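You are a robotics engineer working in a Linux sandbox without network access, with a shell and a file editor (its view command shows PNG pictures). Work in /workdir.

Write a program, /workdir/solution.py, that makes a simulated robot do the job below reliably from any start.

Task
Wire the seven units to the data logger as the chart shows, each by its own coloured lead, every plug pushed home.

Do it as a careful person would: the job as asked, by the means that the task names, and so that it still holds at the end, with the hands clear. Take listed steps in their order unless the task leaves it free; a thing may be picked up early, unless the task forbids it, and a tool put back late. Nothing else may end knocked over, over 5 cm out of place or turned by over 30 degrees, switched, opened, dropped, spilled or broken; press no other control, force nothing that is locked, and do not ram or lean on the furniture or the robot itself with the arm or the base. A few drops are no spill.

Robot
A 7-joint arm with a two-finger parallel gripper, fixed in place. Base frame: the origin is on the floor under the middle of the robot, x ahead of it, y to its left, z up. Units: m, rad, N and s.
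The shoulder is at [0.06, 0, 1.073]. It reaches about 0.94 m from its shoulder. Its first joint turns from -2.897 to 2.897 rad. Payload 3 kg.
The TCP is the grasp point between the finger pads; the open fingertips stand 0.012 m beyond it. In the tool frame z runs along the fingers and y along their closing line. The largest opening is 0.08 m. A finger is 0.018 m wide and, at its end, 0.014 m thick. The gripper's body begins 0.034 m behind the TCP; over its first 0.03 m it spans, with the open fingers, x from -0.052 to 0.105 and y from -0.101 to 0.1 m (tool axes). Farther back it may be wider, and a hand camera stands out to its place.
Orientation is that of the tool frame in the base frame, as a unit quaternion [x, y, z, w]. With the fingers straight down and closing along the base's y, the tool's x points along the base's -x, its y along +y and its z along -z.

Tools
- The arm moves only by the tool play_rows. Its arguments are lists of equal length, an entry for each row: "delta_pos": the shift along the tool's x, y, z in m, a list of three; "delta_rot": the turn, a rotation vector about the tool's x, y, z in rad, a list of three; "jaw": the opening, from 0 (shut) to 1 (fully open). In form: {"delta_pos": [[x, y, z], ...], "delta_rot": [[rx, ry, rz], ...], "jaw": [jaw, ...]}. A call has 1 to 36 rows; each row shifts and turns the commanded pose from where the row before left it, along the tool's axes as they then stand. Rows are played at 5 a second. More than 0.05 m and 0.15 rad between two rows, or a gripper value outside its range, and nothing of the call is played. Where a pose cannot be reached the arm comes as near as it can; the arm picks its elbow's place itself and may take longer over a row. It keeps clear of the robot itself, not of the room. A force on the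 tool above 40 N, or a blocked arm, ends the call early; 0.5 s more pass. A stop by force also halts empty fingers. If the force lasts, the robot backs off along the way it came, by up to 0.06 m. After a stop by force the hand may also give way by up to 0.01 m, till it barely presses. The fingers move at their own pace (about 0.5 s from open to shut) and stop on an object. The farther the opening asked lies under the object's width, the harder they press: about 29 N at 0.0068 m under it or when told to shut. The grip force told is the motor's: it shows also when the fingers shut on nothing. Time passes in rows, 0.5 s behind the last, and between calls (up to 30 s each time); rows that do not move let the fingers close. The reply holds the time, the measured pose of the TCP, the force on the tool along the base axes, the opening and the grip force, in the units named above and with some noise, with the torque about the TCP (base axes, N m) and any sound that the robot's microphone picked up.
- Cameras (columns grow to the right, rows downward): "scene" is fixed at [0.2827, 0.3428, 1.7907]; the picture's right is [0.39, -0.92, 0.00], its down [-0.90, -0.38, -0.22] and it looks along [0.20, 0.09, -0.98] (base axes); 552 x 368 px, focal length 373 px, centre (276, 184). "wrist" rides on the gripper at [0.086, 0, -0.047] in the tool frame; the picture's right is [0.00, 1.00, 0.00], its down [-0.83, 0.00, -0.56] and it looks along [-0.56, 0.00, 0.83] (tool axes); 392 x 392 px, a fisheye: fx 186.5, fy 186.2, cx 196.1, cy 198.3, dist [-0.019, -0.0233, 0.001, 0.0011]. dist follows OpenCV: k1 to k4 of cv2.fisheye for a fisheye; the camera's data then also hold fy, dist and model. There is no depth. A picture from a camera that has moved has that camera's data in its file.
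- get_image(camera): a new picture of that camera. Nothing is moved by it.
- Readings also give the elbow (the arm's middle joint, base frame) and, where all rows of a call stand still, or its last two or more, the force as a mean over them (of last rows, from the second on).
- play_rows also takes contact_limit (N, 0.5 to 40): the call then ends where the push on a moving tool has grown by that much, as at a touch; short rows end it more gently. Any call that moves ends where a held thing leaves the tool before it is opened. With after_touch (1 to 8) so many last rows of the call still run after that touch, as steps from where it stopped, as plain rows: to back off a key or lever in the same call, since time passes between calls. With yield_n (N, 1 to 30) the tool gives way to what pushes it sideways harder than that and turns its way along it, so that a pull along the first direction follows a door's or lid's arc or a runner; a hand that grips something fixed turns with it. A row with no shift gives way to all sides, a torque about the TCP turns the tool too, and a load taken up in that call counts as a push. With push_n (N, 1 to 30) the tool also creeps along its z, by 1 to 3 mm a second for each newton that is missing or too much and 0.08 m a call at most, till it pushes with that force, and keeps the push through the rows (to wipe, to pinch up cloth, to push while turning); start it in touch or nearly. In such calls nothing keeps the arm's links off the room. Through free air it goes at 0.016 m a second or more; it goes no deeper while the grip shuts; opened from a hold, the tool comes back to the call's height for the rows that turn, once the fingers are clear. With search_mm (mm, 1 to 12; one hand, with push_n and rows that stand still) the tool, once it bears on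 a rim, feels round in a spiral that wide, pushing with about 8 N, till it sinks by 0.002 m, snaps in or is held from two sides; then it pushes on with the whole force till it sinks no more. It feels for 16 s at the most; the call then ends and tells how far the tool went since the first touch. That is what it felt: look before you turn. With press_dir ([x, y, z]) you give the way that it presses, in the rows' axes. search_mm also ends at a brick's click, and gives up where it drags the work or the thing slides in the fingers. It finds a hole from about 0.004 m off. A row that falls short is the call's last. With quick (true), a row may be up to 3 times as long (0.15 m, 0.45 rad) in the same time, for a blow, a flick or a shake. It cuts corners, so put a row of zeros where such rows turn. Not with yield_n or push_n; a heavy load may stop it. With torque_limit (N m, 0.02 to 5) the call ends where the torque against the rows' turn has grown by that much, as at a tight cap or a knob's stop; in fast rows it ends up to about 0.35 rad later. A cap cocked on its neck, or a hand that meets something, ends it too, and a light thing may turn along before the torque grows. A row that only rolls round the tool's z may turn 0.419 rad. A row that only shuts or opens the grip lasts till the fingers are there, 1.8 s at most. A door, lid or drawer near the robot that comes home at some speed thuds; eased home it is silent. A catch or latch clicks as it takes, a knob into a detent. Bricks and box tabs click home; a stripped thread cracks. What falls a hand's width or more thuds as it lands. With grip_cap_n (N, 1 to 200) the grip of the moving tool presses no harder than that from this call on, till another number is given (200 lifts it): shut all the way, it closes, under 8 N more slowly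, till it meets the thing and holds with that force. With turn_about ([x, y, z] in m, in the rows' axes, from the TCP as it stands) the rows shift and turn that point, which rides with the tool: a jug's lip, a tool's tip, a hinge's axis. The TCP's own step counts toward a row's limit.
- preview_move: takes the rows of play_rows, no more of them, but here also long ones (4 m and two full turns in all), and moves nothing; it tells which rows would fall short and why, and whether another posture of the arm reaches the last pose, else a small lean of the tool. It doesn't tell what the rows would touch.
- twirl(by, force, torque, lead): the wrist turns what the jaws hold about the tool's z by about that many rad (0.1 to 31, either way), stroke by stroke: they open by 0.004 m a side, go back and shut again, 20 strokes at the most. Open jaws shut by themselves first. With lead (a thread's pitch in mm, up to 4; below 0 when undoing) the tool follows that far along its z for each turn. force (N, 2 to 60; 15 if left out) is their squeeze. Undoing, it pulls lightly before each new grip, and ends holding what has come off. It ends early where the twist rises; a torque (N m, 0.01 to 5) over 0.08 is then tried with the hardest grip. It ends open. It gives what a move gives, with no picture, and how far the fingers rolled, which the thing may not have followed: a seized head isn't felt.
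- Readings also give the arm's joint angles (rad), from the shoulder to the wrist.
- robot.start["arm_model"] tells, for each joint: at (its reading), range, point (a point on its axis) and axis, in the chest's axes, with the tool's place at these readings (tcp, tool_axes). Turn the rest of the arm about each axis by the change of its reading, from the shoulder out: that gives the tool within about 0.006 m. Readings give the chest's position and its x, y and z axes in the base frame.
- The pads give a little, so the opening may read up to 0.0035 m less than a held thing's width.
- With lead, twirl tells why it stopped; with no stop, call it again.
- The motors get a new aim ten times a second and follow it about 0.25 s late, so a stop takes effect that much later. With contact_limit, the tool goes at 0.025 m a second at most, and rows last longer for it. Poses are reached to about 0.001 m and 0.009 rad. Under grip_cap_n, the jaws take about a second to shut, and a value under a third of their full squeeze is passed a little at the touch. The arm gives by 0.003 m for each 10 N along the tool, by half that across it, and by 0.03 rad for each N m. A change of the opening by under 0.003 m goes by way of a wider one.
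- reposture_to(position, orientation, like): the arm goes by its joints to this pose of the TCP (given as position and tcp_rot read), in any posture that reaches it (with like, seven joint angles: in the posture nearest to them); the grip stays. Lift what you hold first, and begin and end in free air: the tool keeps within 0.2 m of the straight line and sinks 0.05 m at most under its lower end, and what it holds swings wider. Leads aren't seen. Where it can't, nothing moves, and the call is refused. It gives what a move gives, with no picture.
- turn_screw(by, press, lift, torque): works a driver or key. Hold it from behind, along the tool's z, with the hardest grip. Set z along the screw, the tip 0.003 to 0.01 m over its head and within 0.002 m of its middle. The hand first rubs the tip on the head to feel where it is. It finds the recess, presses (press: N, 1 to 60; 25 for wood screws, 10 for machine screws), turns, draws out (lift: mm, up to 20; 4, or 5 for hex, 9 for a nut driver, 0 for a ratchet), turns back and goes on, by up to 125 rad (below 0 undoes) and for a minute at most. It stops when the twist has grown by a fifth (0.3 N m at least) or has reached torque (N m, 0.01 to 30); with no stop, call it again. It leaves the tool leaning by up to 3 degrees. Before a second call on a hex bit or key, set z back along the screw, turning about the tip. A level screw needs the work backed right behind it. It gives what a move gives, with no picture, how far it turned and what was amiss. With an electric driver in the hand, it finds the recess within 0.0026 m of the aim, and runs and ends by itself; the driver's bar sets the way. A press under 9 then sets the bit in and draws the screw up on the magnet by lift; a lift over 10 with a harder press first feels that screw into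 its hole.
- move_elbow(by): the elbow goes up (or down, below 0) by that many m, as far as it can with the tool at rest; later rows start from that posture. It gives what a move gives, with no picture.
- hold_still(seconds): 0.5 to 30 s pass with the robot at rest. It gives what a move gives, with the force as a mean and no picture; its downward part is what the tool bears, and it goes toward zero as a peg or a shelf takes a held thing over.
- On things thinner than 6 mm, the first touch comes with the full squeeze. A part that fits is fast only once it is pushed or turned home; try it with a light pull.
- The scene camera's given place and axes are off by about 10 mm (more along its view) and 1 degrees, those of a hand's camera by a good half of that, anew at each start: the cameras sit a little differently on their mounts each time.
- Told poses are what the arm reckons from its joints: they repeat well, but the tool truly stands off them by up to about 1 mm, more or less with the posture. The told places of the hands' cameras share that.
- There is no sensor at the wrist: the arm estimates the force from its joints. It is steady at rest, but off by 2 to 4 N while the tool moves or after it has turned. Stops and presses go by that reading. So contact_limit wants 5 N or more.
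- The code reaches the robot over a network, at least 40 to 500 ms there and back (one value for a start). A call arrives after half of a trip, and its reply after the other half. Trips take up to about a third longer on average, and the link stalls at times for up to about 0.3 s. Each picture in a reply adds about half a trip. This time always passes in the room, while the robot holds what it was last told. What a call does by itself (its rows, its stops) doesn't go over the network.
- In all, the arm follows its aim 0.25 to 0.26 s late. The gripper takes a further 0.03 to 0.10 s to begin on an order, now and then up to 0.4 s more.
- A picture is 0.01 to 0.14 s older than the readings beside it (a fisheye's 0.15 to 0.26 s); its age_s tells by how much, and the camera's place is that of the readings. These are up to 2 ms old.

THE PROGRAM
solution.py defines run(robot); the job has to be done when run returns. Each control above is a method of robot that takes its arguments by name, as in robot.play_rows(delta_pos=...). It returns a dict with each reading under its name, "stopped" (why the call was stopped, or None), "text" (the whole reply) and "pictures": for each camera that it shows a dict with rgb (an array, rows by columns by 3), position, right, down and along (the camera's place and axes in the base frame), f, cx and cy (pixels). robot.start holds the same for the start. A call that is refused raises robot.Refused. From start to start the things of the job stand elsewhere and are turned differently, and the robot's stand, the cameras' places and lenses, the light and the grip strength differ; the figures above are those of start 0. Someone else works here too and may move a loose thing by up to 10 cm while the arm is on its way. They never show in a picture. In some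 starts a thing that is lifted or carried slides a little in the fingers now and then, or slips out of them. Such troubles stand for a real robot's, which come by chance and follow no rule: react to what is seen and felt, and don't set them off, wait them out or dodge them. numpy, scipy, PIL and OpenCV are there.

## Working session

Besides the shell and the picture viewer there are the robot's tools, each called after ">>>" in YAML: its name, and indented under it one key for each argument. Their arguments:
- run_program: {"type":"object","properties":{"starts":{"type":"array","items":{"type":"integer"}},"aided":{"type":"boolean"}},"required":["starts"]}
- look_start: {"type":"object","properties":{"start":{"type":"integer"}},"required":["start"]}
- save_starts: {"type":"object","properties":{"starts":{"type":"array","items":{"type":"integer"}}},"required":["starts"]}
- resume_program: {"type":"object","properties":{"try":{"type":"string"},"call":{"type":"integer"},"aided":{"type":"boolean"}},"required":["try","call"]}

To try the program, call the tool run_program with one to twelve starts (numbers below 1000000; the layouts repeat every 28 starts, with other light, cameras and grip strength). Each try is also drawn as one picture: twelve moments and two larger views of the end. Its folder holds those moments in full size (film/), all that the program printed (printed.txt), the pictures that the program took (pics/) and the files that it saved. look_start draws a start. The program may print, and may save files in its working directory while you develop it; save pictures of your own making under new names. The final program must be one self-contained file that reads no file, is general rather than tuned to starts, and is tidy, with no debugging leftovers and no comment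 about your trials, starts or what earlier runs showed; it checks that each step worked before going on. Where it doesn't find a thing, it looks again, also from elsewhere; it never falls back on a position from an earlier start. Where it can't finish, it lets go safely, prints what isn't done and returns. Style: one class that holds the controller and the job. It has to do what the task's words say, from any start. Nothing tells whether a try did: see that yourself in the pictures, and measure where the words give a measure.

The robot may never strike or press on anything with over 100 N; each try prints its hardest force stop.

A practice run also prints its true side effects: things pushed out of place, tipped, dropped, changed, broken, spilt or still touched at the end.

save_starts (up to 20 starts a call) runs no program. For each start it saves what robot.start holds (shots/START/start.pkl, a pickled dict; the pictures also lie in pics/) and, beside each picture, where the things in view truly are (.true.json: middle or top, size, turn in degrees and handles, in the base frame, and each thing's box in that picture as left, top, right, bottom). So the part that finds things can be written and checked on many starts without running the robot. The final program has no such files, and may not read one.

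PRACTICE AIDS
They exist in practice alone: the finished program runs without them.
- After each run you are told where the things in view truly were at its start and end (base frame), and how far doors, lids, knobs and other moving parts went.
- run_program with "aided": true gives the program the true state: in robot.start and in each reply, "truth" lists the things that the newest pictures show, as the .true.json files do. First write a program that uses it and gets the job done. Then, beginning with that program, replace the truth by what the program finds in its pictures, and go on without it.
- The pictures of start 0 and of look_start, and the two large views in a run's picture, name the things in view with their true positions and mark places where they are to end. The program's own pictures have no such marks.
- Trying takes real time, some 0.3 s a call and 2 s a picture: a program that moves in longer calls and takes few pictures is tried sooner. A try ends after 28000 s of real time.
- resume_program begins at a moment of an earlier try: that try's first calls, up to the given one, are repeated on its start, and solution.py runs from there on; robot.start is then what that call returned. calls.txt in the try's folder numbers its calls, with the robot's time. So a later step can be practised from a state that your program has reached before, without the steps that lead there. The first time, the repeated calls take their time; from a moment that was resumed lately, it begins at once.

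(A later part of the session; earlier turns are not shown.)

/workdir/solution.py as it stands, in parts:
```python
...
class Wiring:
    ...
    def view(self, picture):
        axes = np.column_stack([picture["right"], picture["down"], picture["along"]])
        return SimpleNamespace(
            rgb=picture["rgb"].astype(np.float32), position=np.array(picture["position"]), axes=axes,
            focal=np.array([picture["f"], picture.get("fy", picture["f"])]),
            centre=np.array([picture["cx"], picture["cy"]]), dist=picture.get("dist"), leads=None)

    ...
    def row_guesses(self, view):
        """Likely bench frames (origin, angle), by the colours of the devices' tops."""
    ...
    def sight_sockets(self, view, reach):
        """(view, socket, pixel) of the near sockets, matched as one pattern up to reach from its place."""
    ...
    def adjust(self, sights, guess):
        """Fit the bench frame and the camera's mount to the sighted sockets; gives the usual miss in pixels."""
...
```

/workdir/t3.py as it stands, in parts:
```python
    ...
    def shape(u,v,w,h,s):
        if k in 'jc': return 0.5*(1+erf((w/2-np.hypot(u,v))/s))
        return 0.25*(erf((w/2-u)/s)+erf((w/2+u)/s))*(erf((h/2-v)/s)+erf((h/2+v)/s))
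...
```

```bash
cd /workdir && ls && ls src runs v | head -100 && cat src/a_head.py src/b_motion.py src/c_camera.py
```

```text
cal0.pkl
geo.py
lib0.py
lib1.py
pics
runs
shots
solution.py
src
start0
t1.py
t2.py
t3.py
t4.py
t5.py
t6.py
t7.py
t8.py
v
runs:
003_start0
004_start0
005_start0
006_start0
007_start0

src:
a_head.py
b_motion.py
c_camera.py
d_locate.py
dev.py
x1.py

v:
a.png
b.png
"""Wire seven units to a data logger, each by its own coloured lead.

Places are given in the bench frame: x runs along the row of devices, y into their front
faces and z up from the table, with the origin under the logger's middle port.
"""
from collections import namedtuple
from itertools import permutations, product
from types import SimpleNamespace

import cv2
import numpy as np
from scipy.optimize import least_squares, linear_sum_assignment
from scipy.spatial.transform import Rotation

UP = np.array([0.0, 0.0, 1.0])
AHEAD = np.array([0.0, 1.0, 0.0])

# The equipment. A kind of plug: its body, the length of its metal tip and its socket's mouth.
Kind = namedtuple("Kind", "width height tip mouth round")
JACK = Kind(0.012, 0.012, 0.014, (0.0044, 0.0044), True)
BARREL = Kind(0.013, 0.013, 0.011, (0.0064, 0.0064), True)
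FLAT = Kind(0.018, 0.012, 0.009, (0.0133, 0.0057), False)
TALL = Kind(0.016, 0.014, 0.013, (0.0132, 0.0091), False)
BODY, SLEEVE, BEVEL, CABLE = 0.028, 0.010, 0.002, 0.47
LEADS = {"red": JACK, "green": FLAT, "yellow": JACK, "blue": TALL,
         "white": FLAT, "purple": TALL, "orange": BARREL}
HUES = {"red": 0, "orange": 23, "yellow": 48, "green": 122, "blue": 218, "purple": 275}
Socket = namedtuple("Socket", "name x kind")
UNITS = [Socket("BEACON", -0.4125, JACK), Socket("FORCE", -0.3375, FLAT),
         Socket("BUMPER", -0.2625, JACK), Socket("CAMERA", -0.1875, TALL),
         Socket("SONAR", 0.1875, FLAT), Socket("TRACKER", 0.2625, TALL),
         Socket("12 V", 0.3375, BARREL)]
PORTS = [Socket(f"port {i + 1}", 0.038 * (i - 3), kind)
         for i, kind in enumerate((FLAT, JACK, TALL, JACK, TALL, FLAT, BARREL))]
SOCKET_Z, HOUSING_Z, ROW_ENDS = 0.040, 0.076, (-0.444, 0.369)
USUAL_TABLE_Z = 0.74

TILT = 0.24
FAST, SLOW = 0.045, 0.004


class Wiring:
    class Failed(Exception):
        """A step that did not work."""

    def __init__(self, robot):
        self.robot = robot
        self.reply = robot.start
        self.origin, self.axes = np.array([0.0, 0.0, USUAL_TABLE_Z]), np.eye(3)
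        self.mount = np.zeros(6)
        self.jaw = 1.0
        self.aim = self.measured()

    # ---------------------------------------------------------------- moving

    @staticmethod
    def forward(heading):
        return np.array([-np.sin(heading), np.cos(heading), 0.0])

    @staticmethod
    def hand(heading=0.0, tilt=TILT):
        """The tool's axes: fingers down and leaning ahead by tilt, the camera behind them."""
        turn = Rotation.from_euler("xz", [tilt, heading]).as_matrix()
        return turn @ np.array([[0.0, -1.0, 0.0], [-1.0, 0.0, 0.0], [0.0, 0.0, -1.0]])

    def measured(self):
        return np.array(self.reply["position"]), Rotation.from_quat(self.reply["tcp_rot"]).as_matrix()

    def on_bench(self, pose):
        return (pose[0] - self.origin) @ self.axes, self.axes.T @ pose[1]

    @property
    def place(self):
        return self.on_bench(self.aim)[0]

    @property
    def turn(self):
        return self.on_bench(self.aim)[1]

    def rows(self, legs):
        """Rows through the legs (place, axes or None, step), and the pose where they end."""
        place, turn = self.on_bench(self.aim)
        shifts, turns = [], []
        for goal, axes, step in legs:
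            way = np.asarray(goal, float) - place
            spin = np.zeros(3) if axes is None else Rotation.from_matrix(turn.T @ axes).as_rotvec()
            count = int(np.ceil(max(1, np.linalg.norm(way) / step, np.linalg.norm(spin) / 0.14)))
            for _ in range(count):
                shifts.append((way @ turn / count).tolist())
                turns.append((spin / count).tolist())
                turn = turn @ Rotation.from_rotvec(spin / count).as_matrix()
            place = place + way
        return shifts, turns, (self.origin + self.axes @ place, self.axes @ turn)

    def move(self, *legs, jaw=None, rest=0, **options):
        """Play the legs, then rest rows. Tells whether nothing stopped the arm."""
        if jaw is not None:
            self.jaw = float(np.clip(jaw / 0.08, 0, 1))
        shifts, turns, end = self.rows(legs)
        shifts, turns = shifts + [[0, 0, 0]] * rest, turns + [[0, 0, 0]] * rest
        for i in range(0, len(shifts), 36):
            part = slice(i, i + 36)
            self.reply = self.robot.play_rows(delta_pos=shifts[part], delta_rot=turns[part],
                                              jaw=[self.jaw] * len(shifts[part]), **options)
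            if self.reply["stopped"]:
                self.aim = self.measured()
                return False
        self.aim = end
        place, turn = self.measured()
        free = np.linalg.norm(self.reply["wrist_force"]) < 5
        astray = np.linalg.norm(place - end[0]) > 0.0015 or np.abs(turn - end[1]).max() > 0.015
        if free and astray:
            self.aim = place, turn
        return True

    def travel(self, goal, axes, clear=0.11, **options):
        """Go to a pose by way of a height that clears the leads."""
        here, goal = self.place, np.asarray(goal, float)
        legs = [(np.r_[here[:2], clear], None, FAST)] if here[2] < clear - 0.005 else []
        if goal[2] < clear - 0.005:
            legs.append((np.r_[goal[:2], clear], axes, FAST))
        if not self.move(*legs, (goal, axes, FAST), **options):
            raise self.Failed("the arm was stopped on its way")

    # ---------------------------------------------------------------- pictures

    def look(self, camera="wrist"):
        return self.view(self.robot.get_image(camera=camera)["pictures"][camera])

    def view(self, picture):
        axes = np.column_stack([picture["right"], picture["down"], picture["along"]])
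        return SimpleNamespace(
            rgb=picture["rgb"].astype(np.float32), position=np.array(picture["position"]), axes=axes,
            focal=np.array([picture["f"], picture.get("fy", picture["f"])]),
            centre=np.array([picture["cx"], picture["cy"]]), dist=picture.get("dist"), leads=None)

    def eye(self, view):
        """The camera's place and axes on the bench, with its mount put right."""
        mount = np.zeros(6) if view.dist is None else self.mount
        return self.on_bench((view.position + view.axes @ mount[:3],
                              view.axes @ Rotation.from_rotvec(mount[3:]).as_matrix()))

    def project(self, view, points):
        """Pixels of bench points; those out of sight come to lie far outside the picture."""
        place, axes = self.eye(view)
        local = (np.asarray(points, float) - place) @ axes
        if view.dist is None:
            scale, seen = 1 / np.maximum(local[..., 2], 1e-3), local[..., 2] > 0.05
        else:
            off = np.maximum(np.hypot(local[..., 0], local[..., 1]), 1e-9)
            angle = np.arctan2(off, local[..., 2])
            scale = angle * np.polyval([*view.dist[::-1], 1], angle ** 2) / off
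            seen = angle < 1.06
        pixels = view.centre + view.focal * local[..., :2] * scale[..., None]
        return np.where(seen[..., None], pixels, -1000.0)

    @staticmethod
    def pick(image, pixels, method=cv2.INTER_LINEAR):
        return cv2.remap(image, pixels.astype(np.float32), None, method)

    @staticmethod
    def grid(xs, ys, zs):
        """Bench points on a lattice, without the axes that hold a single value."""
        return np.squeeze(np.stack(np.meshgrid(xs, ys, zs, indexing="ij"), -1).transpose(2, 1, 0, 3))
```

```bash
cd /workdir && cat src/d_locate.py src/dev.py src/x1.py && cat t8.py && cat geo.py
```

```text
    # ---------------------------------------------------------------- finding the devices

    def row_guesses(self, view):
        """Likely bench frames (origin, angle), by the colours of the devices' tops."""
        cell, span = 0.005, 1.15
        line = np.arange(-span, span, cell)
        level = (self.grid(line, line, USUAL_TABLE_Z + HOUSING_Z) - self.origin) @ self.axes
        flat = self.pick(view.rgb, self.project(view, level)) + 1
        seen = flat.sum(2) > 12
        if not seen.any():
            return []
        red, green, blue = np.moveaxis(np.log(flat / np.median(flat[seen], 0) + 0.1), 2, 0)
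        looks = np.dstack([green, np.minimum(red, green) - blue, blue - red, green - (red + blue) / 2])
        looks = np.clip(looks * seen[..., None], [-1, -0.2, -0.3, -0.2], [0.5, 0.8, 0.4, 0.2])
        looks = looks.astype(np.float32)

        def patch(image, x, width, near, far):
            mean = cv2.blur(image, (round(width / cell), round((far - near) / cell)))
            return np.roll(mean, (-round((near + far) / 2 / cell), -round(x / cell)), (0, 1))

        found = []
        for degrees in range(-180, 180, 2):
            spin = cv2.getRotationMatrix2D((span / cell, span / cell), degrees, 1)
            light, *tints = cv2.split(cv2.warpAffine(looks, spin, looks.shape[:2]))
            score = sum(np.tanh((patch(light, x, 0.08, 0.003, 0.022) - patch(light, x, 0.08, 0.03, 0.075)) / 0.8)
                        for x in (-0.09, 0, 0.09))
            for tint, unit, strength in zip(tints, (2, 1, 5), (0.3, 0.15, 0.05)):
                own = patch(tint, UNITS[unit].x, 0.06, -0.02, 0.07)
                score += np.tanh((own - np.maximum(np.roll(own, 15, 1), np.roll(own, -15, 1))) / strength)
            score[(line < 0.45) | (line > 0.95)] = 0
            score[:, np.abs(line) > 0.45] = 0
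            row, column = np.unravel_index(score.argmax(), score.shape)
            axes = Rotation.from_euler("z", degrees, degrees=True).as_matrix()
            found.append((score[row, column], axes @ [line[column], line[row], USUAL_TABLE_Z], axes))
        guesses = []
        for score, origin, axes in sorted(found, key=lambda guess: -guess[0]):
            if score > 2.8 and all(np.linalg.norm(origin - other) > 0.08 for other, _ in guesses):
                guesses.append((origin, axes))
        return guesses[:2]

    def mouth_scores(self, view, kind, xs, zs):
        """How much each point of the front faces looks like the mouth of such a socket."""
        cell = xs[1] - xs[0]
        face = self.pick(view.rgb.mean(2), self.project(view, self.grid(xs, 0.0, zs)), cv2.INTER_CUBIC)
        half = [int((size / 2 + 0.0025) / cell) for size in kind.mouth]
        x, z = np.meshgrid(*(np.arange(-n, n + 1) * cell for n in half))
        if kind.round:
            outside = np.hypot(x, z) - kind.mouth[0] / 2
        else:
            outside = np.maximum(np.abs(x) - kind.mouth[0] / 2, np.abs(z) - kind.mouth[1] / 2)
        face = cv2.copyMakeBorder(face, half[1], half[1], half[0], half[0], cv2.BORDER_REPLICATE)
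        scores = cv2.matchTemplate(face, np.tanh(outside / 0.0008).astype(np.float32), cv2.TM_CCOEFF_NORMED)
        return scores * (cv2.blur(face, (3, 3)) > 3)[half[1]:-half[1], half[0]:-half[0]]

    def find_mouth(self, view, socket, near, reach):
        """The middle of a socket's mouth on the front face, sought round (x, z), or None."""
        cell = 0.0004
        line = np.arange(-round((reach + 0.01) / cell), round((reach + 0.01) / cell) + 1) * cell
        scores = self.mouth_scores(view, socket.kind, near[0] + line, near[1] + line)
        within = np.hypot(*np.meshgrid(line, line)) < reach
        row, column = np.unravel_index((scores * within).argmax(), scores.shape)
        if scores[row, column] < max(0.8, scores[row - 1:row + 2, column - 1:column + 2].max()):
            return None
        fine = [cell * (c - a) / (2 * (2 * b - a - c) + 1e-9)
                for a, b, c in (scores[row, column - 1:column + 2], scores[row - 1:row + 2, column])]
        return np.array([near[0] + line[column] + fine[0], 0, near[1] + line[row] + fine[1]])

    def sight_sockets(self, view, reach):
        """(view, socket, pixel) of the near sockets, matched as one pattern up to reach from its place."""
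        eye = self.eye(view)[0]
        near = [s for s in UNITS + PORTS if abs(s.x - eye[0]) < 0.16]
        cell = 0.0005
        xs = eye[0] + np.arange(-0.25, 0.25, cell)
        zs = SOCKET_Z + np.arange(-reach - 0.01, reach + 0.01, cell)
        maps = {kind: cv2.dilate(self.mouth_scores(view, kind, xs, zs), np.ones((5, 5)))
                for kind in {s.kind for s in near}}
        count, best = int(2 * reach / cell), (0, None)
        for stretch, slope in product(np.linspace(-5, 5, 21) * reach, np.linspace(-0.045, 0.045, 7)):
            spots = [np.array([s.x + stretch * (s.x - eye[0]), SOCKET_Z + slope * (s.x - eye[0])]) for s in near]
            starts = [np.round((spot - reach - [xs[0], zs[0]]) / cell).astype(int) for spot in spots]
            total = sum(np.maximum(maps[s.kind][j:j + count, i:i + count] - 0.5, 0)
                        for s, (i, j) in zip(near, starts))
            if total.max() > best[0]:
                shift = np.array(np.unravel_index(total.argmax(), total.shape))[::-1] * cell - reach
                best = total.max(), [spot + shift for spot in spots]
        mouths = [(s, self.find_mouth(view, s, spot, 0.003)) for s, spot in zip(near, best[1] or [])]
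        return [(view, s, self.project(view, mouth)) for s, mouth in mouths if mouth is not None]

    def adjust(self, sights, guess):
        """Fit the bench frame and the camera's mount to the sighted sockets; gives the usual miss in pixels."""
        spread = np.array([0.03, 0.03, 0.01, 0.05] + [0.006] * 3 + [0.01] * 3)

        def misses(units):
            change = units * spread
            self.origin = guess[0] + change[:3]
            self.axes = guess[1] @ Rotation.from_rotvec(change[3] * UP).as_matrix()
            self.mount = change[4:]
            off = [self.project(view, [s.x, 0, SOCKET_Z]) - pixel for view, s, pixel in sights]
            return np.r_[np.clip(np.ravel(off), -50, 50) / 0.4, units]

        fit = least_squares(misses, np.zeros(10), loss="soft_l1", f_scale=2)
        return 0.4 * np.median(np.abs(misses(fit.x)[:-10]))

    def calibrate(self, guess):
        """From a rough bench frame to a fine one, and to the camera's true mount."""
        (self.origin, self.axes), self.mount = guess, np.zeros(6)
        self.travel([0, -0.2, 0.26], self.hand(0, -0.1), clear=0.26, jaw=0.08, rest=1)
        closer = [g for g in self.row_guesses(self.look()) if np.linalg.norm(g[0] - guess[0]) < 0.15]
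        self.origin, self.axes = guess = closer[0] if closer else guess
        sights = []
        for x, y, z, heading, tilt in ((0, -0.10, 0.12, 0, 0.25), (0, -0.06, 0.10, 0.6, 0.3),
                                       (0, -0.06, 0.13, 0, 0.65), (0, -0.06, 0.10, -0.6, 0.3),
                                       (0, -0.07, 0.13, 0, -0.1), (0.21, -0.09, 0.10, 0, 0.25),
                                       (-0.3, -0.08, 0.10, 0, 0.25)):
            self.travel([x, y, z], self.hand(heading, tilt), clear=0.09, rest=2)
            sights += self.sight_sockets(self.look(), 0.012 if sights else 0.03)
            if len(sights) < 5 or self.adjust(sights, guess) > 0.8:
                raise self.Failed("the sockets are not where the devices seemed to stand")
        if len(sights) < 25:
            raise self.Failed("too few sockets were seen")

    def outlooks(self):
        """Pictures in which to seek the devices: the scene's, then the hand's from all round."""
        yield self.view(self.robot.start["pictures"]["scene"])
        for bearing in (0.5, -0.2, 1.2, -0.9):
            self.origin, self.axes = np.array([0.0, 0.0, USUAL_TABLE_Z]), np.eye(3)
            heading = bearing - np.pi / 2
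            self.travel(0.45 * self.forward(heading) + 0.38 * UP, self.hand(heading, 0), clear=0.3, rest=1)
            yield self.look()
            yield self.look("scene")

    def find_devices(self):
        for view in self.outlooks():
            for guess in self.row_guesses(view):
                try:
                    return self.calibrate(guess)
                except self.Failed as why:
                    print(why)
        raise self.Failed("the logger and the units were not found")



import pickle, time
np.set_printoptions(suppress=True, linewidth=200)
class Rec:
    def __init__(s, robot):
        s.r = robot; s.start = robot.start; s.Refused = robot.Refused; s.log = [('start', {}, robot.start)]
    def __getattr__(s, name):
        def call(**kw):
            r = getattr(s.r, name)(**kw); s.log.append((name, kw, r))
            if r.get('stopped') and name == 'play_rows': print(f'   [{len(s.log)-1}] t={r["time_s"]} stop:', r['stopped'][:60], r['wrist_force'], 'snap' if 'snap' in r['text'] else '')
            return r
        return call
    def save(s): pickle.dump(s.log, open('log.pkl', 'wb'))
def run(robot):
    rec=Rec(robot); w=Wiring(rec)
    try:
        w.find_devices()
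        print('frame',w.origin.round(4),np.degrees(np.arctan2(w.axes[1,0],w.axes[0,0])).round(2),'mount',(w.mount*1000).round(1),'shoulder',((np.array([0.06,0,0])-w.origin)@w.axes).round(3))
        pickle.dump((w.origin,w.axes,w.mount),open('cal.pkl','wb'))
        for x in (-0.33,-0.05,0.22):
            w.travel([x,-0.08,0.15],w.hand(0,-0.25),rest=1); w.look()
        w.travel([0,-0.06,0.2],w.hand(0,0.6),rest=1); w.look()
        w.travel([0.15,-0.1,0.1],w.hand(),rest=1)
        for t in (0.24,0.35,0.5):
            a,b,_=w.rows([([0.3375,-0.05,0.05],w.hand(0,t),0.04),([0.3375,-0.012,0.05],None,0.01)])
            r=rec.preview_move(delta_pos=a,delta_rot=b,jaw=[1]*len(a)); print(t,{k:v for k,v in r.items() if k not in('truth',)})
    finally: rec.save()
from geo import *
import solution as S, types, glob
rb=types.SimpleNamespace(start=pickle.load(open('shots/0/start.pkl','rb')))
w=S.Wiring(rb)
g=w.row_guesses(w.view(rb.start['pictures']['scene']));print([(o,a[:,0]) for o,a in g])
w.origin,w.axes=g[0]
g=w.row_guesses(w.view(pickle.load(open('runs/003_start0/pic000.pkl','rb'))[0]['pictures']['wrist']));print([(o,a[:,0]) for o,a in g])
w.origin,w.axes=g[0]
si=[]
for i in (0,2,4,3,1):
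    v=w.view(pickle.load(open(f'runs/004_start0/pic{i:03d}.pkl','rb'))[0]['pictures']['wrist'])
    si+=w.sight_sockets(v,0.012 if si else 0.03);print(len(si),w.adjust(si,g[0]),w.origin,w.axes[:,0],w.mount*1000)
import lib1; print(w.hand(0.3,0.2)-lib1.tool(0.3,0.2))
import numpy as np, cv2, pickle, json
def ray(c,u,v):
    x=(np.asarray(u,float)-c['cx'])/c['f']; y=(np.asarray(v,float)-c['cy'])/c.get('fy',c['f'])
    if c.get('model')=='fisheye':
        rd=np.hypot(x,y); th=rd.copy(); k=c['dist']
        for _ in range(10):
            t2=th*th; th=th-(th*(1+t2*(k[0]+t2*(k[1]+t2*(k[2]+t2*k[3]))))-rd)/(1+t2*(3*k[0]+t2*(5*k[1]+t2*(7*k[2]+9*t2*k[3]))))
        s=np.sin(th)/np.maximum(rd,1e-9); d=np.stack([x*s,y*s,np.cos(th)],-1)
    else: d=np.stack([x,y,np.ones_like(x)],-1)
    return d@np.array([c['right'],c['down'],c['along']])
def hit(c,u,v,z):
    d=ray(c,u,v); p=np.array(c['position']); return p+d*((z-p[2])/d[...,2])[...,None]
def proj(c,P):
    q=(np.asarray(P,float)-np.array(c['position']))@np.array([c['right'],c['down'],c['along']]).T
    if c.get('model')=='fisheye':
        r=np.hypot(q[...,0],q[...,1]); th=np.arctan2(r,q[...,2]); k=c['dist'];t2=th*th
        s=th*(1+t2*(k[0]+t2*(k[1]+t2*(k[2]+t2*k[3]))))/np.maximum(r,1e-9)
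    else: s=1/q[...,2]
    return np.stack([c['cx']+c['f']*q[...,0]*s,c['cy']+c.get('fy',c['f'])*q[...,1]*s],-1)
from scipy.spatial.transform import Rotation as Rot
np.set_printoptions(suppress=True,linewidth=200)
def corr(c,x):
    c=dict(c);R=np.array([c['right'],c['down'],c['along']]).T
    c['position']=c['position']+R@x[:3];R=R@Rot.from_rotvec(x[3:6]).as_matrix()
    c['right'],c['down'],c['along']=R.T
    return c
up=np.array([0,0,1.])
```

```bash
cd /workdir && sed -i 's/np.unravel_index((scores \* within).argmax(), scores.shape)/np.unravel_index(np.where(within, scores, -2).argmax(), scores.shape)/' src/d_locate.py && cat > mk.sh <<'E'
#!/bin/bash
cd /workdir; cat src/[a-w]_*.py src/dev.py src/$1.py > solution.py
E
chmod +x mk.sh && ./mk.sh x1 && time python3 t8.py
```

```text
[(array([0.6796706 , 0.44782573, 0.74      ]), array([ 0.69465837, -0.7193398 , -0.        ]))]
[(array([0.67813787, 0.45030993, 0.74      ]), array([ 0.7193398 , -0.69465837, -0.        ]))]
7 0.03997600935502277 [0.65602673 0.44252012 0.74671807] [ 0.70680575 -0.70740769  0.        ] [-0.35492198 -1.29403076  2.09478928  1.03159124  2.85612088  2.80092776]
13 0.033241480803098966 [0.65597039 0.44740289 0.7478309 ] [ 0.70696198 -0.70725155  0.        ] [ 2.99565636 -0.10544486  4.31424113 -7.72629376  3.97365529  3.33134992]
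20 0.03526071856181545 [0.65586675 0.44731518 0.74235011] [ 0.70590259 -0.70830893  0.        ] [ 3.17448135 -4.54065654  7.78411702 -8.23338983  3.2217447   3.6772888 ]
26 0.047702647817629895 [0.65634221 0.44749143 0.74253776] [ 0.70515129 -0.70905688  0.        ] [ 2.51163145 -4.41893804  8.08875935 -9.73587245  4.89225522  3.90838343]
31 0.06587409588472326 [0.65633244 0.44751853 0.74201749] [ 0.70587906 -0.70833237  0.        ] [ 2.44180406 -4.84504529  8.32600344 -9.72951916  5.55837786  3.40364619]
[[ 0. -0. -0.]
 [-0. -0.  0.]
 [ 0.  0. -0.]]
real	0m4.323s
user	0m4.748s
sys	0m0.270s
```

View /workdir/start0/pics/000_scene.png

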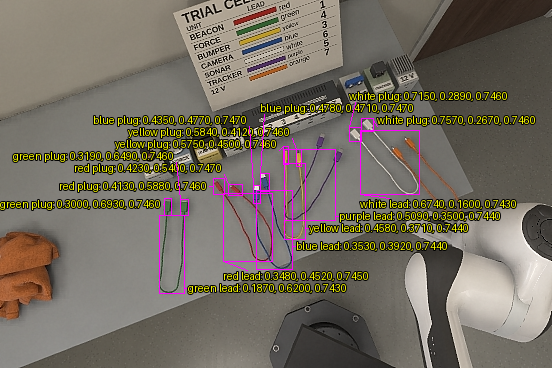

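>>> run_program:
  starts: [17,10,1,14]

```text
start 17: the program ran to its end; ended at 37 s after 28 calls; force stops 0; side effects: none; picture: runs/008_start17/film.png
truly, at the start (base frame, m): red lead middle [0.347, 0.439, 0.743]; red plug middle [0.416, 0.558, 0.746], turned -40.0 degrees; red plug middle [0.453, 0.527, 0.746], turned -40.0 degrees; green lead middle [0.216, 0.583, 0.743]; green plug middle [0.319, 0.67, 0.746], turned -60.0 degrees; green plug middle [0.343, 0.629, 0.746], turned -60.0 degrees; yellow lead middle [0.491, 0.278, 0.743]; yellow plug middle [0.589, 0.371, 0.746], turned -55.0 degrees; yellow plug middle [0.617, 0.335, 0.746], turned -57.0 degrees; blue lead middle [0.447, 0.318, 0.744]; blue plug middle [0.508, 0.44, 0.747], turned -34.0 degrees; blue plug middle [0.548, 0.413, 0.747], turned -41.0 degrees; white lead middle [0.713, 0.125, 0.743]; white plug middle [0.808, 0.221, 0.746], turned -34.0 degrees; white plug middle [0.768, 0.248, 0.746], turned -34.0 degrees; purple lead middle [0.614, 0.173, 0.743]
truly, at the end (base frame, m): red lead middle [0.347, 0.439, 0.743]; red plug middle [0.416, 0.558, 0.746], turned -40.0 degrees; red plug middle [0.453, 0.527, 0.746], turned -40.0 degrees; green lead middle [0.216, 0.583, 0.743]; green plug middle [0.319, 0.67, 0.746], turned -60.0 degrees; green plug middle [0.343, 0.629, 0.746], turned -60.0 degrees; yellow lead middle [0.491, 0.278, 0.743]; yellow plug middle [0.589, 0.371, 0.746], turned -55.0 degrees; yellow plug middle [0.617, 0.335, 0.746], turned -57.0 degrees; blue lead middle [0.447, 0.318, 0.744]; blue plug middle [0.508, 0.44, 0.747], turned -34.0 degrees; blue plug middle [0.548, 0.413, 0.747], turned -41.0 degrees; white lead middle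 [0.713, 0.125, 0.743]; white plug middle [0.808, 0.221, 0.746], turned -34.0 degrees; white plug middle [0.768, 0.248, 0.746], turned -34.0 degrees; purple lead middle [0.614, 0.173, 0.743]
frame [0.6915 0.4126 0.7409] -45.04 mount [ -1.4  -2.9   5.  -10.4   2.4  -8.1] shoulder [-0.154 -0.738 -0.741]
0.24 {'stopped': None, 'text': 'would fall short: row 6, 7, 8, 9, 10 (row 6: the arm is stretched; short by 0.009 m and 0.0 rad; no clear posture reaches the last pose from here)', 'would fall short': 'row 6, 7, 8, 9, 10 (row 6: the arm is stretched; short by 0.009 m and 0.0 rad; no clear posture reaches the last pose from here)', 'pictures': {}}
0.35 {'stopped': None, 'text': 'would fall short: row 8, 9, 10 (row 8: the arm is stretched; short by 0.011 m and 0.0 rad; no clear posture reaches the last pose from here)', 'would fall short': 'row 8, 9, 10 (row 8: the arm is stretched; short by 0.011 m and 0.0 rad; no clear posture reaches the last pose from here)', 'pictures': {}}
0.5 {'stopped': None, 'text': 'would fall short: row 10 (row 10: the arm is stretched; short by 0.011 m and 0.0 rad; no clear posture reaches the last pose from here)', 'would fall short': 'row 10 (row 10: the arm is stretched; short by 0.011 m and 0.0 rad; no clear posture reaches the last pose from here)', 'pictures': {}}

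start 10: the program ran to its end; ended at 44 s after 28 calls; force stops 0; side effects: none; picture: runs/008_start10/film.png
truly, at the start (base frame, m): red lead middle [0.457, 0.132, 0.743]; red plug middle [0.595, 0.134, 0.746], turned -99.0 degrees; red plug middle [0.587, 0.087, 0.746], turned -99.0 degrees; green lead middle [0.478, 0.286, 0.743]; green plug middle [0.603, 0.233, 0.746], turned -123.0 degrees; green plug middle [0.577, 0.193, 0.746], turned -123.0 degrees; yellow lead middle [0.512, -0.169, 0.743]; yellow plug middle [0.614, -0.076, 0.746], turned -57.0 degrees; yellow plug middle [0.64, -0.116, 0.746], turned -57.0 degrees; blue lead middle [0.439, -0.021, 0.743]; blue plug middle [0.562, 0.04, 0.747], turned -74.0 degrees; blue plug middle [0.575, -0.006, 0.747], turned -74.0 degrees; white lead middle [0.442, -0.361, 0.745]; white plug middle [0.57, -0.321, 0.746], turned -63.0 degrees; white plug middle [0.549, -0.277, 0.746], turned -66.0 degrees; purple lead middle [0.488, -0.303, 0.744]
truly, at the end (base frame, m): red lead middle [0.457, 0.132, 0.743]; red plug middle [0.595, 0.134, 0.746], turned -99.0 degrees; red plug middle [0.587, 0.087, 0.746], turned -99.0 degrees; green lead middle [0.478, 0.286, 0.743]; green plug middle [0.603, 0.233, 0.746], turned -123.0 degrees; green plug middle [0.577, 0.193, 0.746], turned -123.0 degrees; yellow lead middle [0.512, -0.169, 0.743]; yellow plug middle [0.614, -0.076, 0.746], turned -57.0 degrees; yellow plug middle [0.64, -0.116, 0.746], turned -57.0 degrees; blue lead middle [0.439, -0.021, 0.743]; blue plug middle [0.562, 0.04, 0.747], turned -74.0 degrees; blue plug middle [0.575, -0.006, 0.747], turned -74.0 degrees; white lead middle [0.442, -0.361, 0.745]; white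 plug middle [0.57, -0.321, 0.746], turned -63.0 degrees; white plug middle [0.549, -0.277, 0.746], turned -66.0 degrees; purple lead middle [0.488, -0.303, 0.744]
frame [ 0.679  -0.1477  0.7407] -90.03 mount [ 8.3  0.2 -0.3 -5.2 16.8 -4.5] shoulder [-0.147 -0.619 -0.741]
0.24 {'stopped': None, 'text': 'every row is in reach', 'every row is in reach': '', 'pictures': {}}
0.35 {'stopped': None, 'text': 'every row is in reach', 'every row is in reach': '', 'pictures': {}}
0.5 {'stopped': None, 'text': 'every row is in reach', 'every row is in reach': '', 'pictures': {}}

start 1: the program ran to its end; ended at 56 s after 34 calls; force stops 0; side effects: none; picture: runs/008_start1/film.png
truly, at the start (base frame, m): red lead middle [0.353, 0.421, 0.745]; red plug middle [0.388, 0.557, 0.746], turned -22.0 degrees; red plug middle [0.432, 0.533, 0.746], turned -24.0 degrees; green lead middle [0.226, 0.599, 0.743]; green plug middle [0.331, 0.683, 0.746], turned -61.0 degrees; green plug middle [0.354, 0.641, 0.746], turned -62.0 degrees; yellow lead middle [0.425, 0.394, 0.744]; yellow plug middle [0.549, 0.453, 0.746], turned -75.0 degrees; yellow plug middle [0.563, 0.406, 0.746], turned -71.0 degrees; blue lead middle [0.427, 0.38, 0.744]; blue plug middle [0.471, 0.509, 0.747], turned -33.0 degrees; blue plug middle [0.513, 0.486, 0.747], turned -29.0 degrees; white lead middle [0.63, 0.186, 0.743]; white plug middle [0.741, 0.262, 0.746], turned -45.0 degrees; white plug middle [0.707, 0.296, 0.746], turned -45.0 degrees; purple lead middle [0.536, 0.338, 0.743]
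truly, at the end (base frame, m): red lead middle [0.353, 0.421, 0.745]; red plug middle [0.388, 0.557, 0.746], turned -22.0 degrees; red plug middle [0.432, 0.533, 0.746], turned -24.0 degrees; green lead middle [0.226, 0.599, 0.743]; green plug middle [0.331, 0.683, 0.746], turned -61.0 degrees; green plug middle [0.354, 0.641, 0.746], turned -62.0 degrees; yellow lead middle [0.425, 0.394, 0.744]; yellow plug middle [0.549, 0.453, 0.746], turned -75.0 degrees; yellow plug middle [0.563, 0.406, 0.746], turned -71.0 degrees; blue lead middle [0.427, 0.38, 0.744]; blue plug middle [0.471, 0.509, 0.747], turned -33.0 degrees; blue plug middle [0.513, 0.486, 0.747], turned -29.0 degrees; white lead middle [0.63, 0.186, 0.743]; white plug middle [0.741, 0.262, 0.746], turned -45.0 degrees; white plug middle [0.707, 0.296, 0.746], turned -45.0 degrees; purple lead middle [0.536, 0.338, 0.743]
the sockets are not where the devices seemed to stand
frame [0.6551 0.4475 0.7407] -45.01 mount [  5.6   3.4 -14.7 -20.   -6.4   7.4] shoulder [-0.104 -0.737 -0.741]
0.24 {'stopped': None, 'text': 'would fall short: row 10 (row 10: the arm is stretched; short by 0.011 m and 0.0 rad; no clear posture reaches the last pose from here)', 'would fall short': 'row 10 (row 10: the arm is stretched; short by 0.011 m and 0.0 rad; no clear posture reaches the last pose from here)', 'pictures': {}}
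0.35 {'stopped': None, 'text': 'every row is in reach', 'every row is in reach': '', 'pictures': {}}
0.5 {'stopped': None, 'text': 'every row is in reach', 'every row is in reach': '', 'pictures': {}}

start 14: the program ran to its end; ended at 41 s after 28 calls; force stops 0; side effects: none; picture: runs/008_start14/film.png
truly, at the start (base frame, m): red lead middle [0.268, 0.463, 0.743]; red plug middle [0.296, 0.598, 0.746], turned -22.0 degrees; red plug middle [0.341, 0.58, 0.746], turned -22.0 degrees; green lead middle [0.131, 0.647, 0.743]; green plug middle [0.21, 0.757, 0.746], turned -46.0 degrees; green plug middle [0.243, 0.722, 0.746], turned -46.0 degrees; yellow lead middle [0.499, 0.378, 0.743]; yellow plug middle [0.53, 0.512, 0.746], turned -23.0 degrees; yellow plug middle [0.574, 0.493, 0.746], turned -23.0 degrees; blue lead middle [0.316, 0.531, 0.746]; blue plug middle [0.396, 0.636, 0.747], turned -42.0 degrees; blue plug middle [0.432, 0.604, 0.747], turned -42.0 degrees; white lead middle [0.558, 0.212, 0.743]; white plug middle [0.661, 0.3, 0.746], turned -40.0 degrees; white plug middle [0.624, 0.33, 0.746], turned -40.0 degrees; purple lead middle [0.543, 0.303, 0.743]
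truly, at the end (base frame, m): red lead middle [0.268, 0.463, 0.743]; red plug middle [0.296, 0.598, 0.746], turned -22.0 degrees; red plug middle [0.341, 0.58, 0.746], turned -22.0 degrees; green lead middle [0.131, 0.647, 0.743]; green plug middle [0.21, 0.757, 0.746], turned -46.0 degrees; green plug middle [0.243, 0.722, 0.746], turned -46.0 degrees; yellow lead middle [0.499, 0.378, 0.743]; yellow plug middle [0.53, 0.512, 0.746], turned -23.0 degrees; yellow plug middle [0.574, 0.493, 0.746], turned -23.0 degrees; blue lead middle [0.316, 0.531, 0.746]; blue plug middle [0.396, 0.636, 0.747], turned -42.0 degrees; blue plug middle [0.432, 0.604, 0.747], turned -42.0 degrees; white lead middle [0.558, 0.212, 0.743]; white plug middle [0.661, 0.3, 0.746], turned -40.0 degrees; white plug middle [0.624, 0.33, 0.746], turned -40.0 degrees; purple lead middle [0.543, 0.303, 0.743]
frame [0.5835 0.5175 0.7404] -44.94 mount [ 1.2  1.  -7.2  1.9  1.4 -7.6] shoulder [-0.005 -0.736 -0.74 ]
0.24 {'stopped': None, 'text': 'every row is in reach', 'every row is in reach': '', 'pictures': {}}
0.35 {'stopped': None, 'text': 'every row is in reach', 'every row is in reach': '', 'pictures': {}}
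0.5 {'stopped': None, 'text': 'every row is in reach', 'every row is in reach': '', 'pictures': {}}
```

```bash
cd /workdir && ls runs/008_start1 runs/008_start1/pics && cat runs/008_start1/calls.txt | head -20 && cat > t9.py <<'E'
from geo import *
import solution as S, types, sys
log=pickle.load(open(sys.argv[1]+'/log.pkl','rb'))
rb=types.SimpleNamespace(start=log[0][2])
w=S.Wiring(rb)
g=w.row_guesses(w.view(rb.start['pictures']['scene']));print([(o,a[:,0]) for o,a in g])
pics=[r['pictures']['wrist'] for n,k,r in log if n=='get_image']
w.origin,w.axes=g[0]
g=w.row_guesses(w.view(pics[0]));print([(o,a[:,0]) for o,a in g])
w.origin,w.axes=g[0]
si=[]
for i in range(1,4):
    v=w.view(pics[i])
    si+=w.sight_sockets(v,0.012 if si else 0.03);print(len(si),w.adjust(si,g[0]),w.origin,w.axes[:,0],w.mount*1000)
E
python3 t9.py runs/008_start1
```

```text
runs/008_start1:
cal.pkl
calls.txt
film
film.png
log.pkl
pics
printed.txt
solution.py

runs/008_start1/pics:
000_scene.json
000_scene.png
000_wrist.json
000_wrist.png
003_wrist.json
003_wrist.png
005_wrist.json
005_wrist.png
008_wrist.json
008_wrist.png
011_wrist.json
011_wrist.png
013_wrist.json
013_wrist.png
016_wrist.json
016_wrist.png
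018_wrist.json
018_wrist.png
021_wrist.json
021_wrist.png
023_wrist.json
023_wrist.png
026_wrist.json
026_wrist.png
028_wrist.json
028_wrist.png
031_wrist.json
031_wrist.png
033_wrist.json
033_wrist.png
036_wrist.json
036_wrist.png
038_wrist.json
038_wrist.png
1 5.1 s play_rows
2 5.4 s get_image
3 10.0 s play_rows
4 10.3 s get_image
5 13.8 s play_rows
6 14.1 s get_image
7 18.3 s play_rows
8 18.6 s get_image
9 22.8 s play_rows
10 23.0 s get_image
11 25.5 s play_rows
12 25.9 s get_image
13 28.4 s play_rows
14 28.7 s get_image
15 31.6 s play_rows
16 31.8 s get_image
17 34.5 s play_rows
18 34.8 s get_image
19 37.3 s play_rows
20 37.5 s get_image
[(array([0.64217088, 0.48504284, 0.74      ]), array([ 0.7193398 , -0.69465837, -0.        ]))]
[]Traceback (most recent call last):
  File "/workdir/t9.py", line 10, in <module>
    w.origin,w.axes=g[0]
                    ~^^^
IndexError: list index out of range
```

```bash
cd /workdir && cat > mont.py <<'E'
import sys,cv2,numpy as np
out=sys.argv[1]; cols=int(sys.argv[2]); sc=float(sys.argv[3])
ims=[cv2.imread(f) for f in sys.argv[4:]]
ims=[cv2.resize(i,None,fx=sc,fy=sc,interpolation=cv2.INTER_CUBIC) for i in ims]
h=max(i.shape[0] for i in ims);w=max(i.shape[1] for i in ims)
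rows=(len(ims)+cols-1)//cols
M=np.zeros((rows*h,cols*w,3),np.uint8)
for k,i in enumerate(ims): M[k//cols*h:k//cols*h+i.shape[0],k%cols*w:k%cols*w+i.shape[1]]=i
cv2.imwrite(out,M)
E
P=runs/008_start1/pics; python3 mont.py v/a.png 3 1 $P/000_scene.png $P/003_wrist.png $P/005_wrist.png $P/008_wrist.png $P/011_wrist.png $P/013_wrist.png
```

```text
(no output)
```

View /workdir/v/a.png

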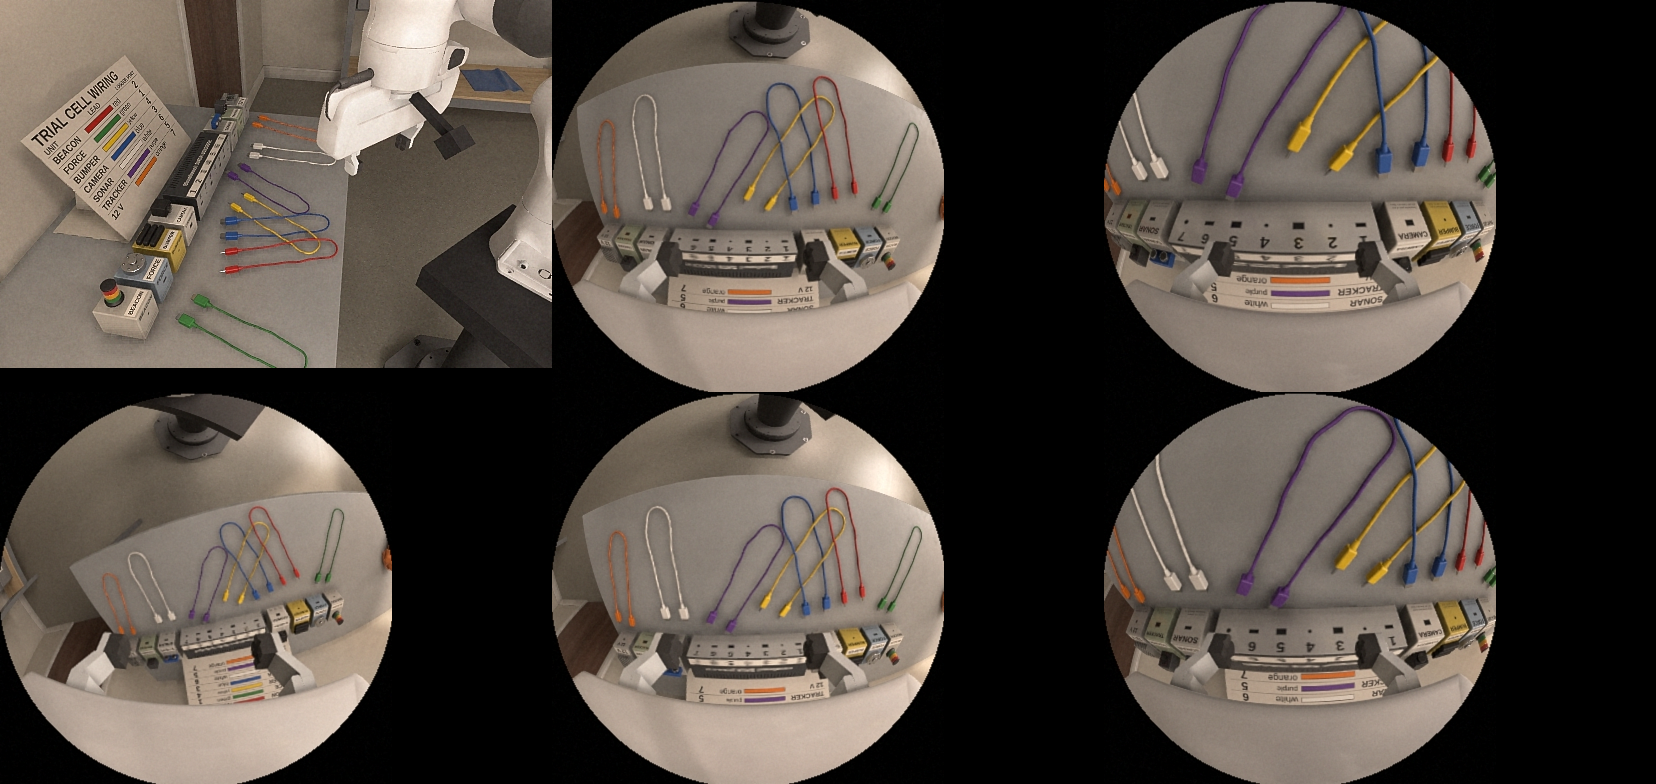

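```bash
cd /workdir && sed -i 's/self.travel(\[0, -0.2, 0.26\], self.hand(0, -0.1), clear=0.26/self.travel([0, -0.14, 0.26], self.hand(0, 0.15), clear=0.26/' src/d_locate.py && F=""; for s in 17 10 1 14; do F="$F $(ls runs/008_start$s/pics/*wrist.png | tail -4)"; done; python3 mont.py v/a.png 4 1.1 $F
```

```text
(no output)
```

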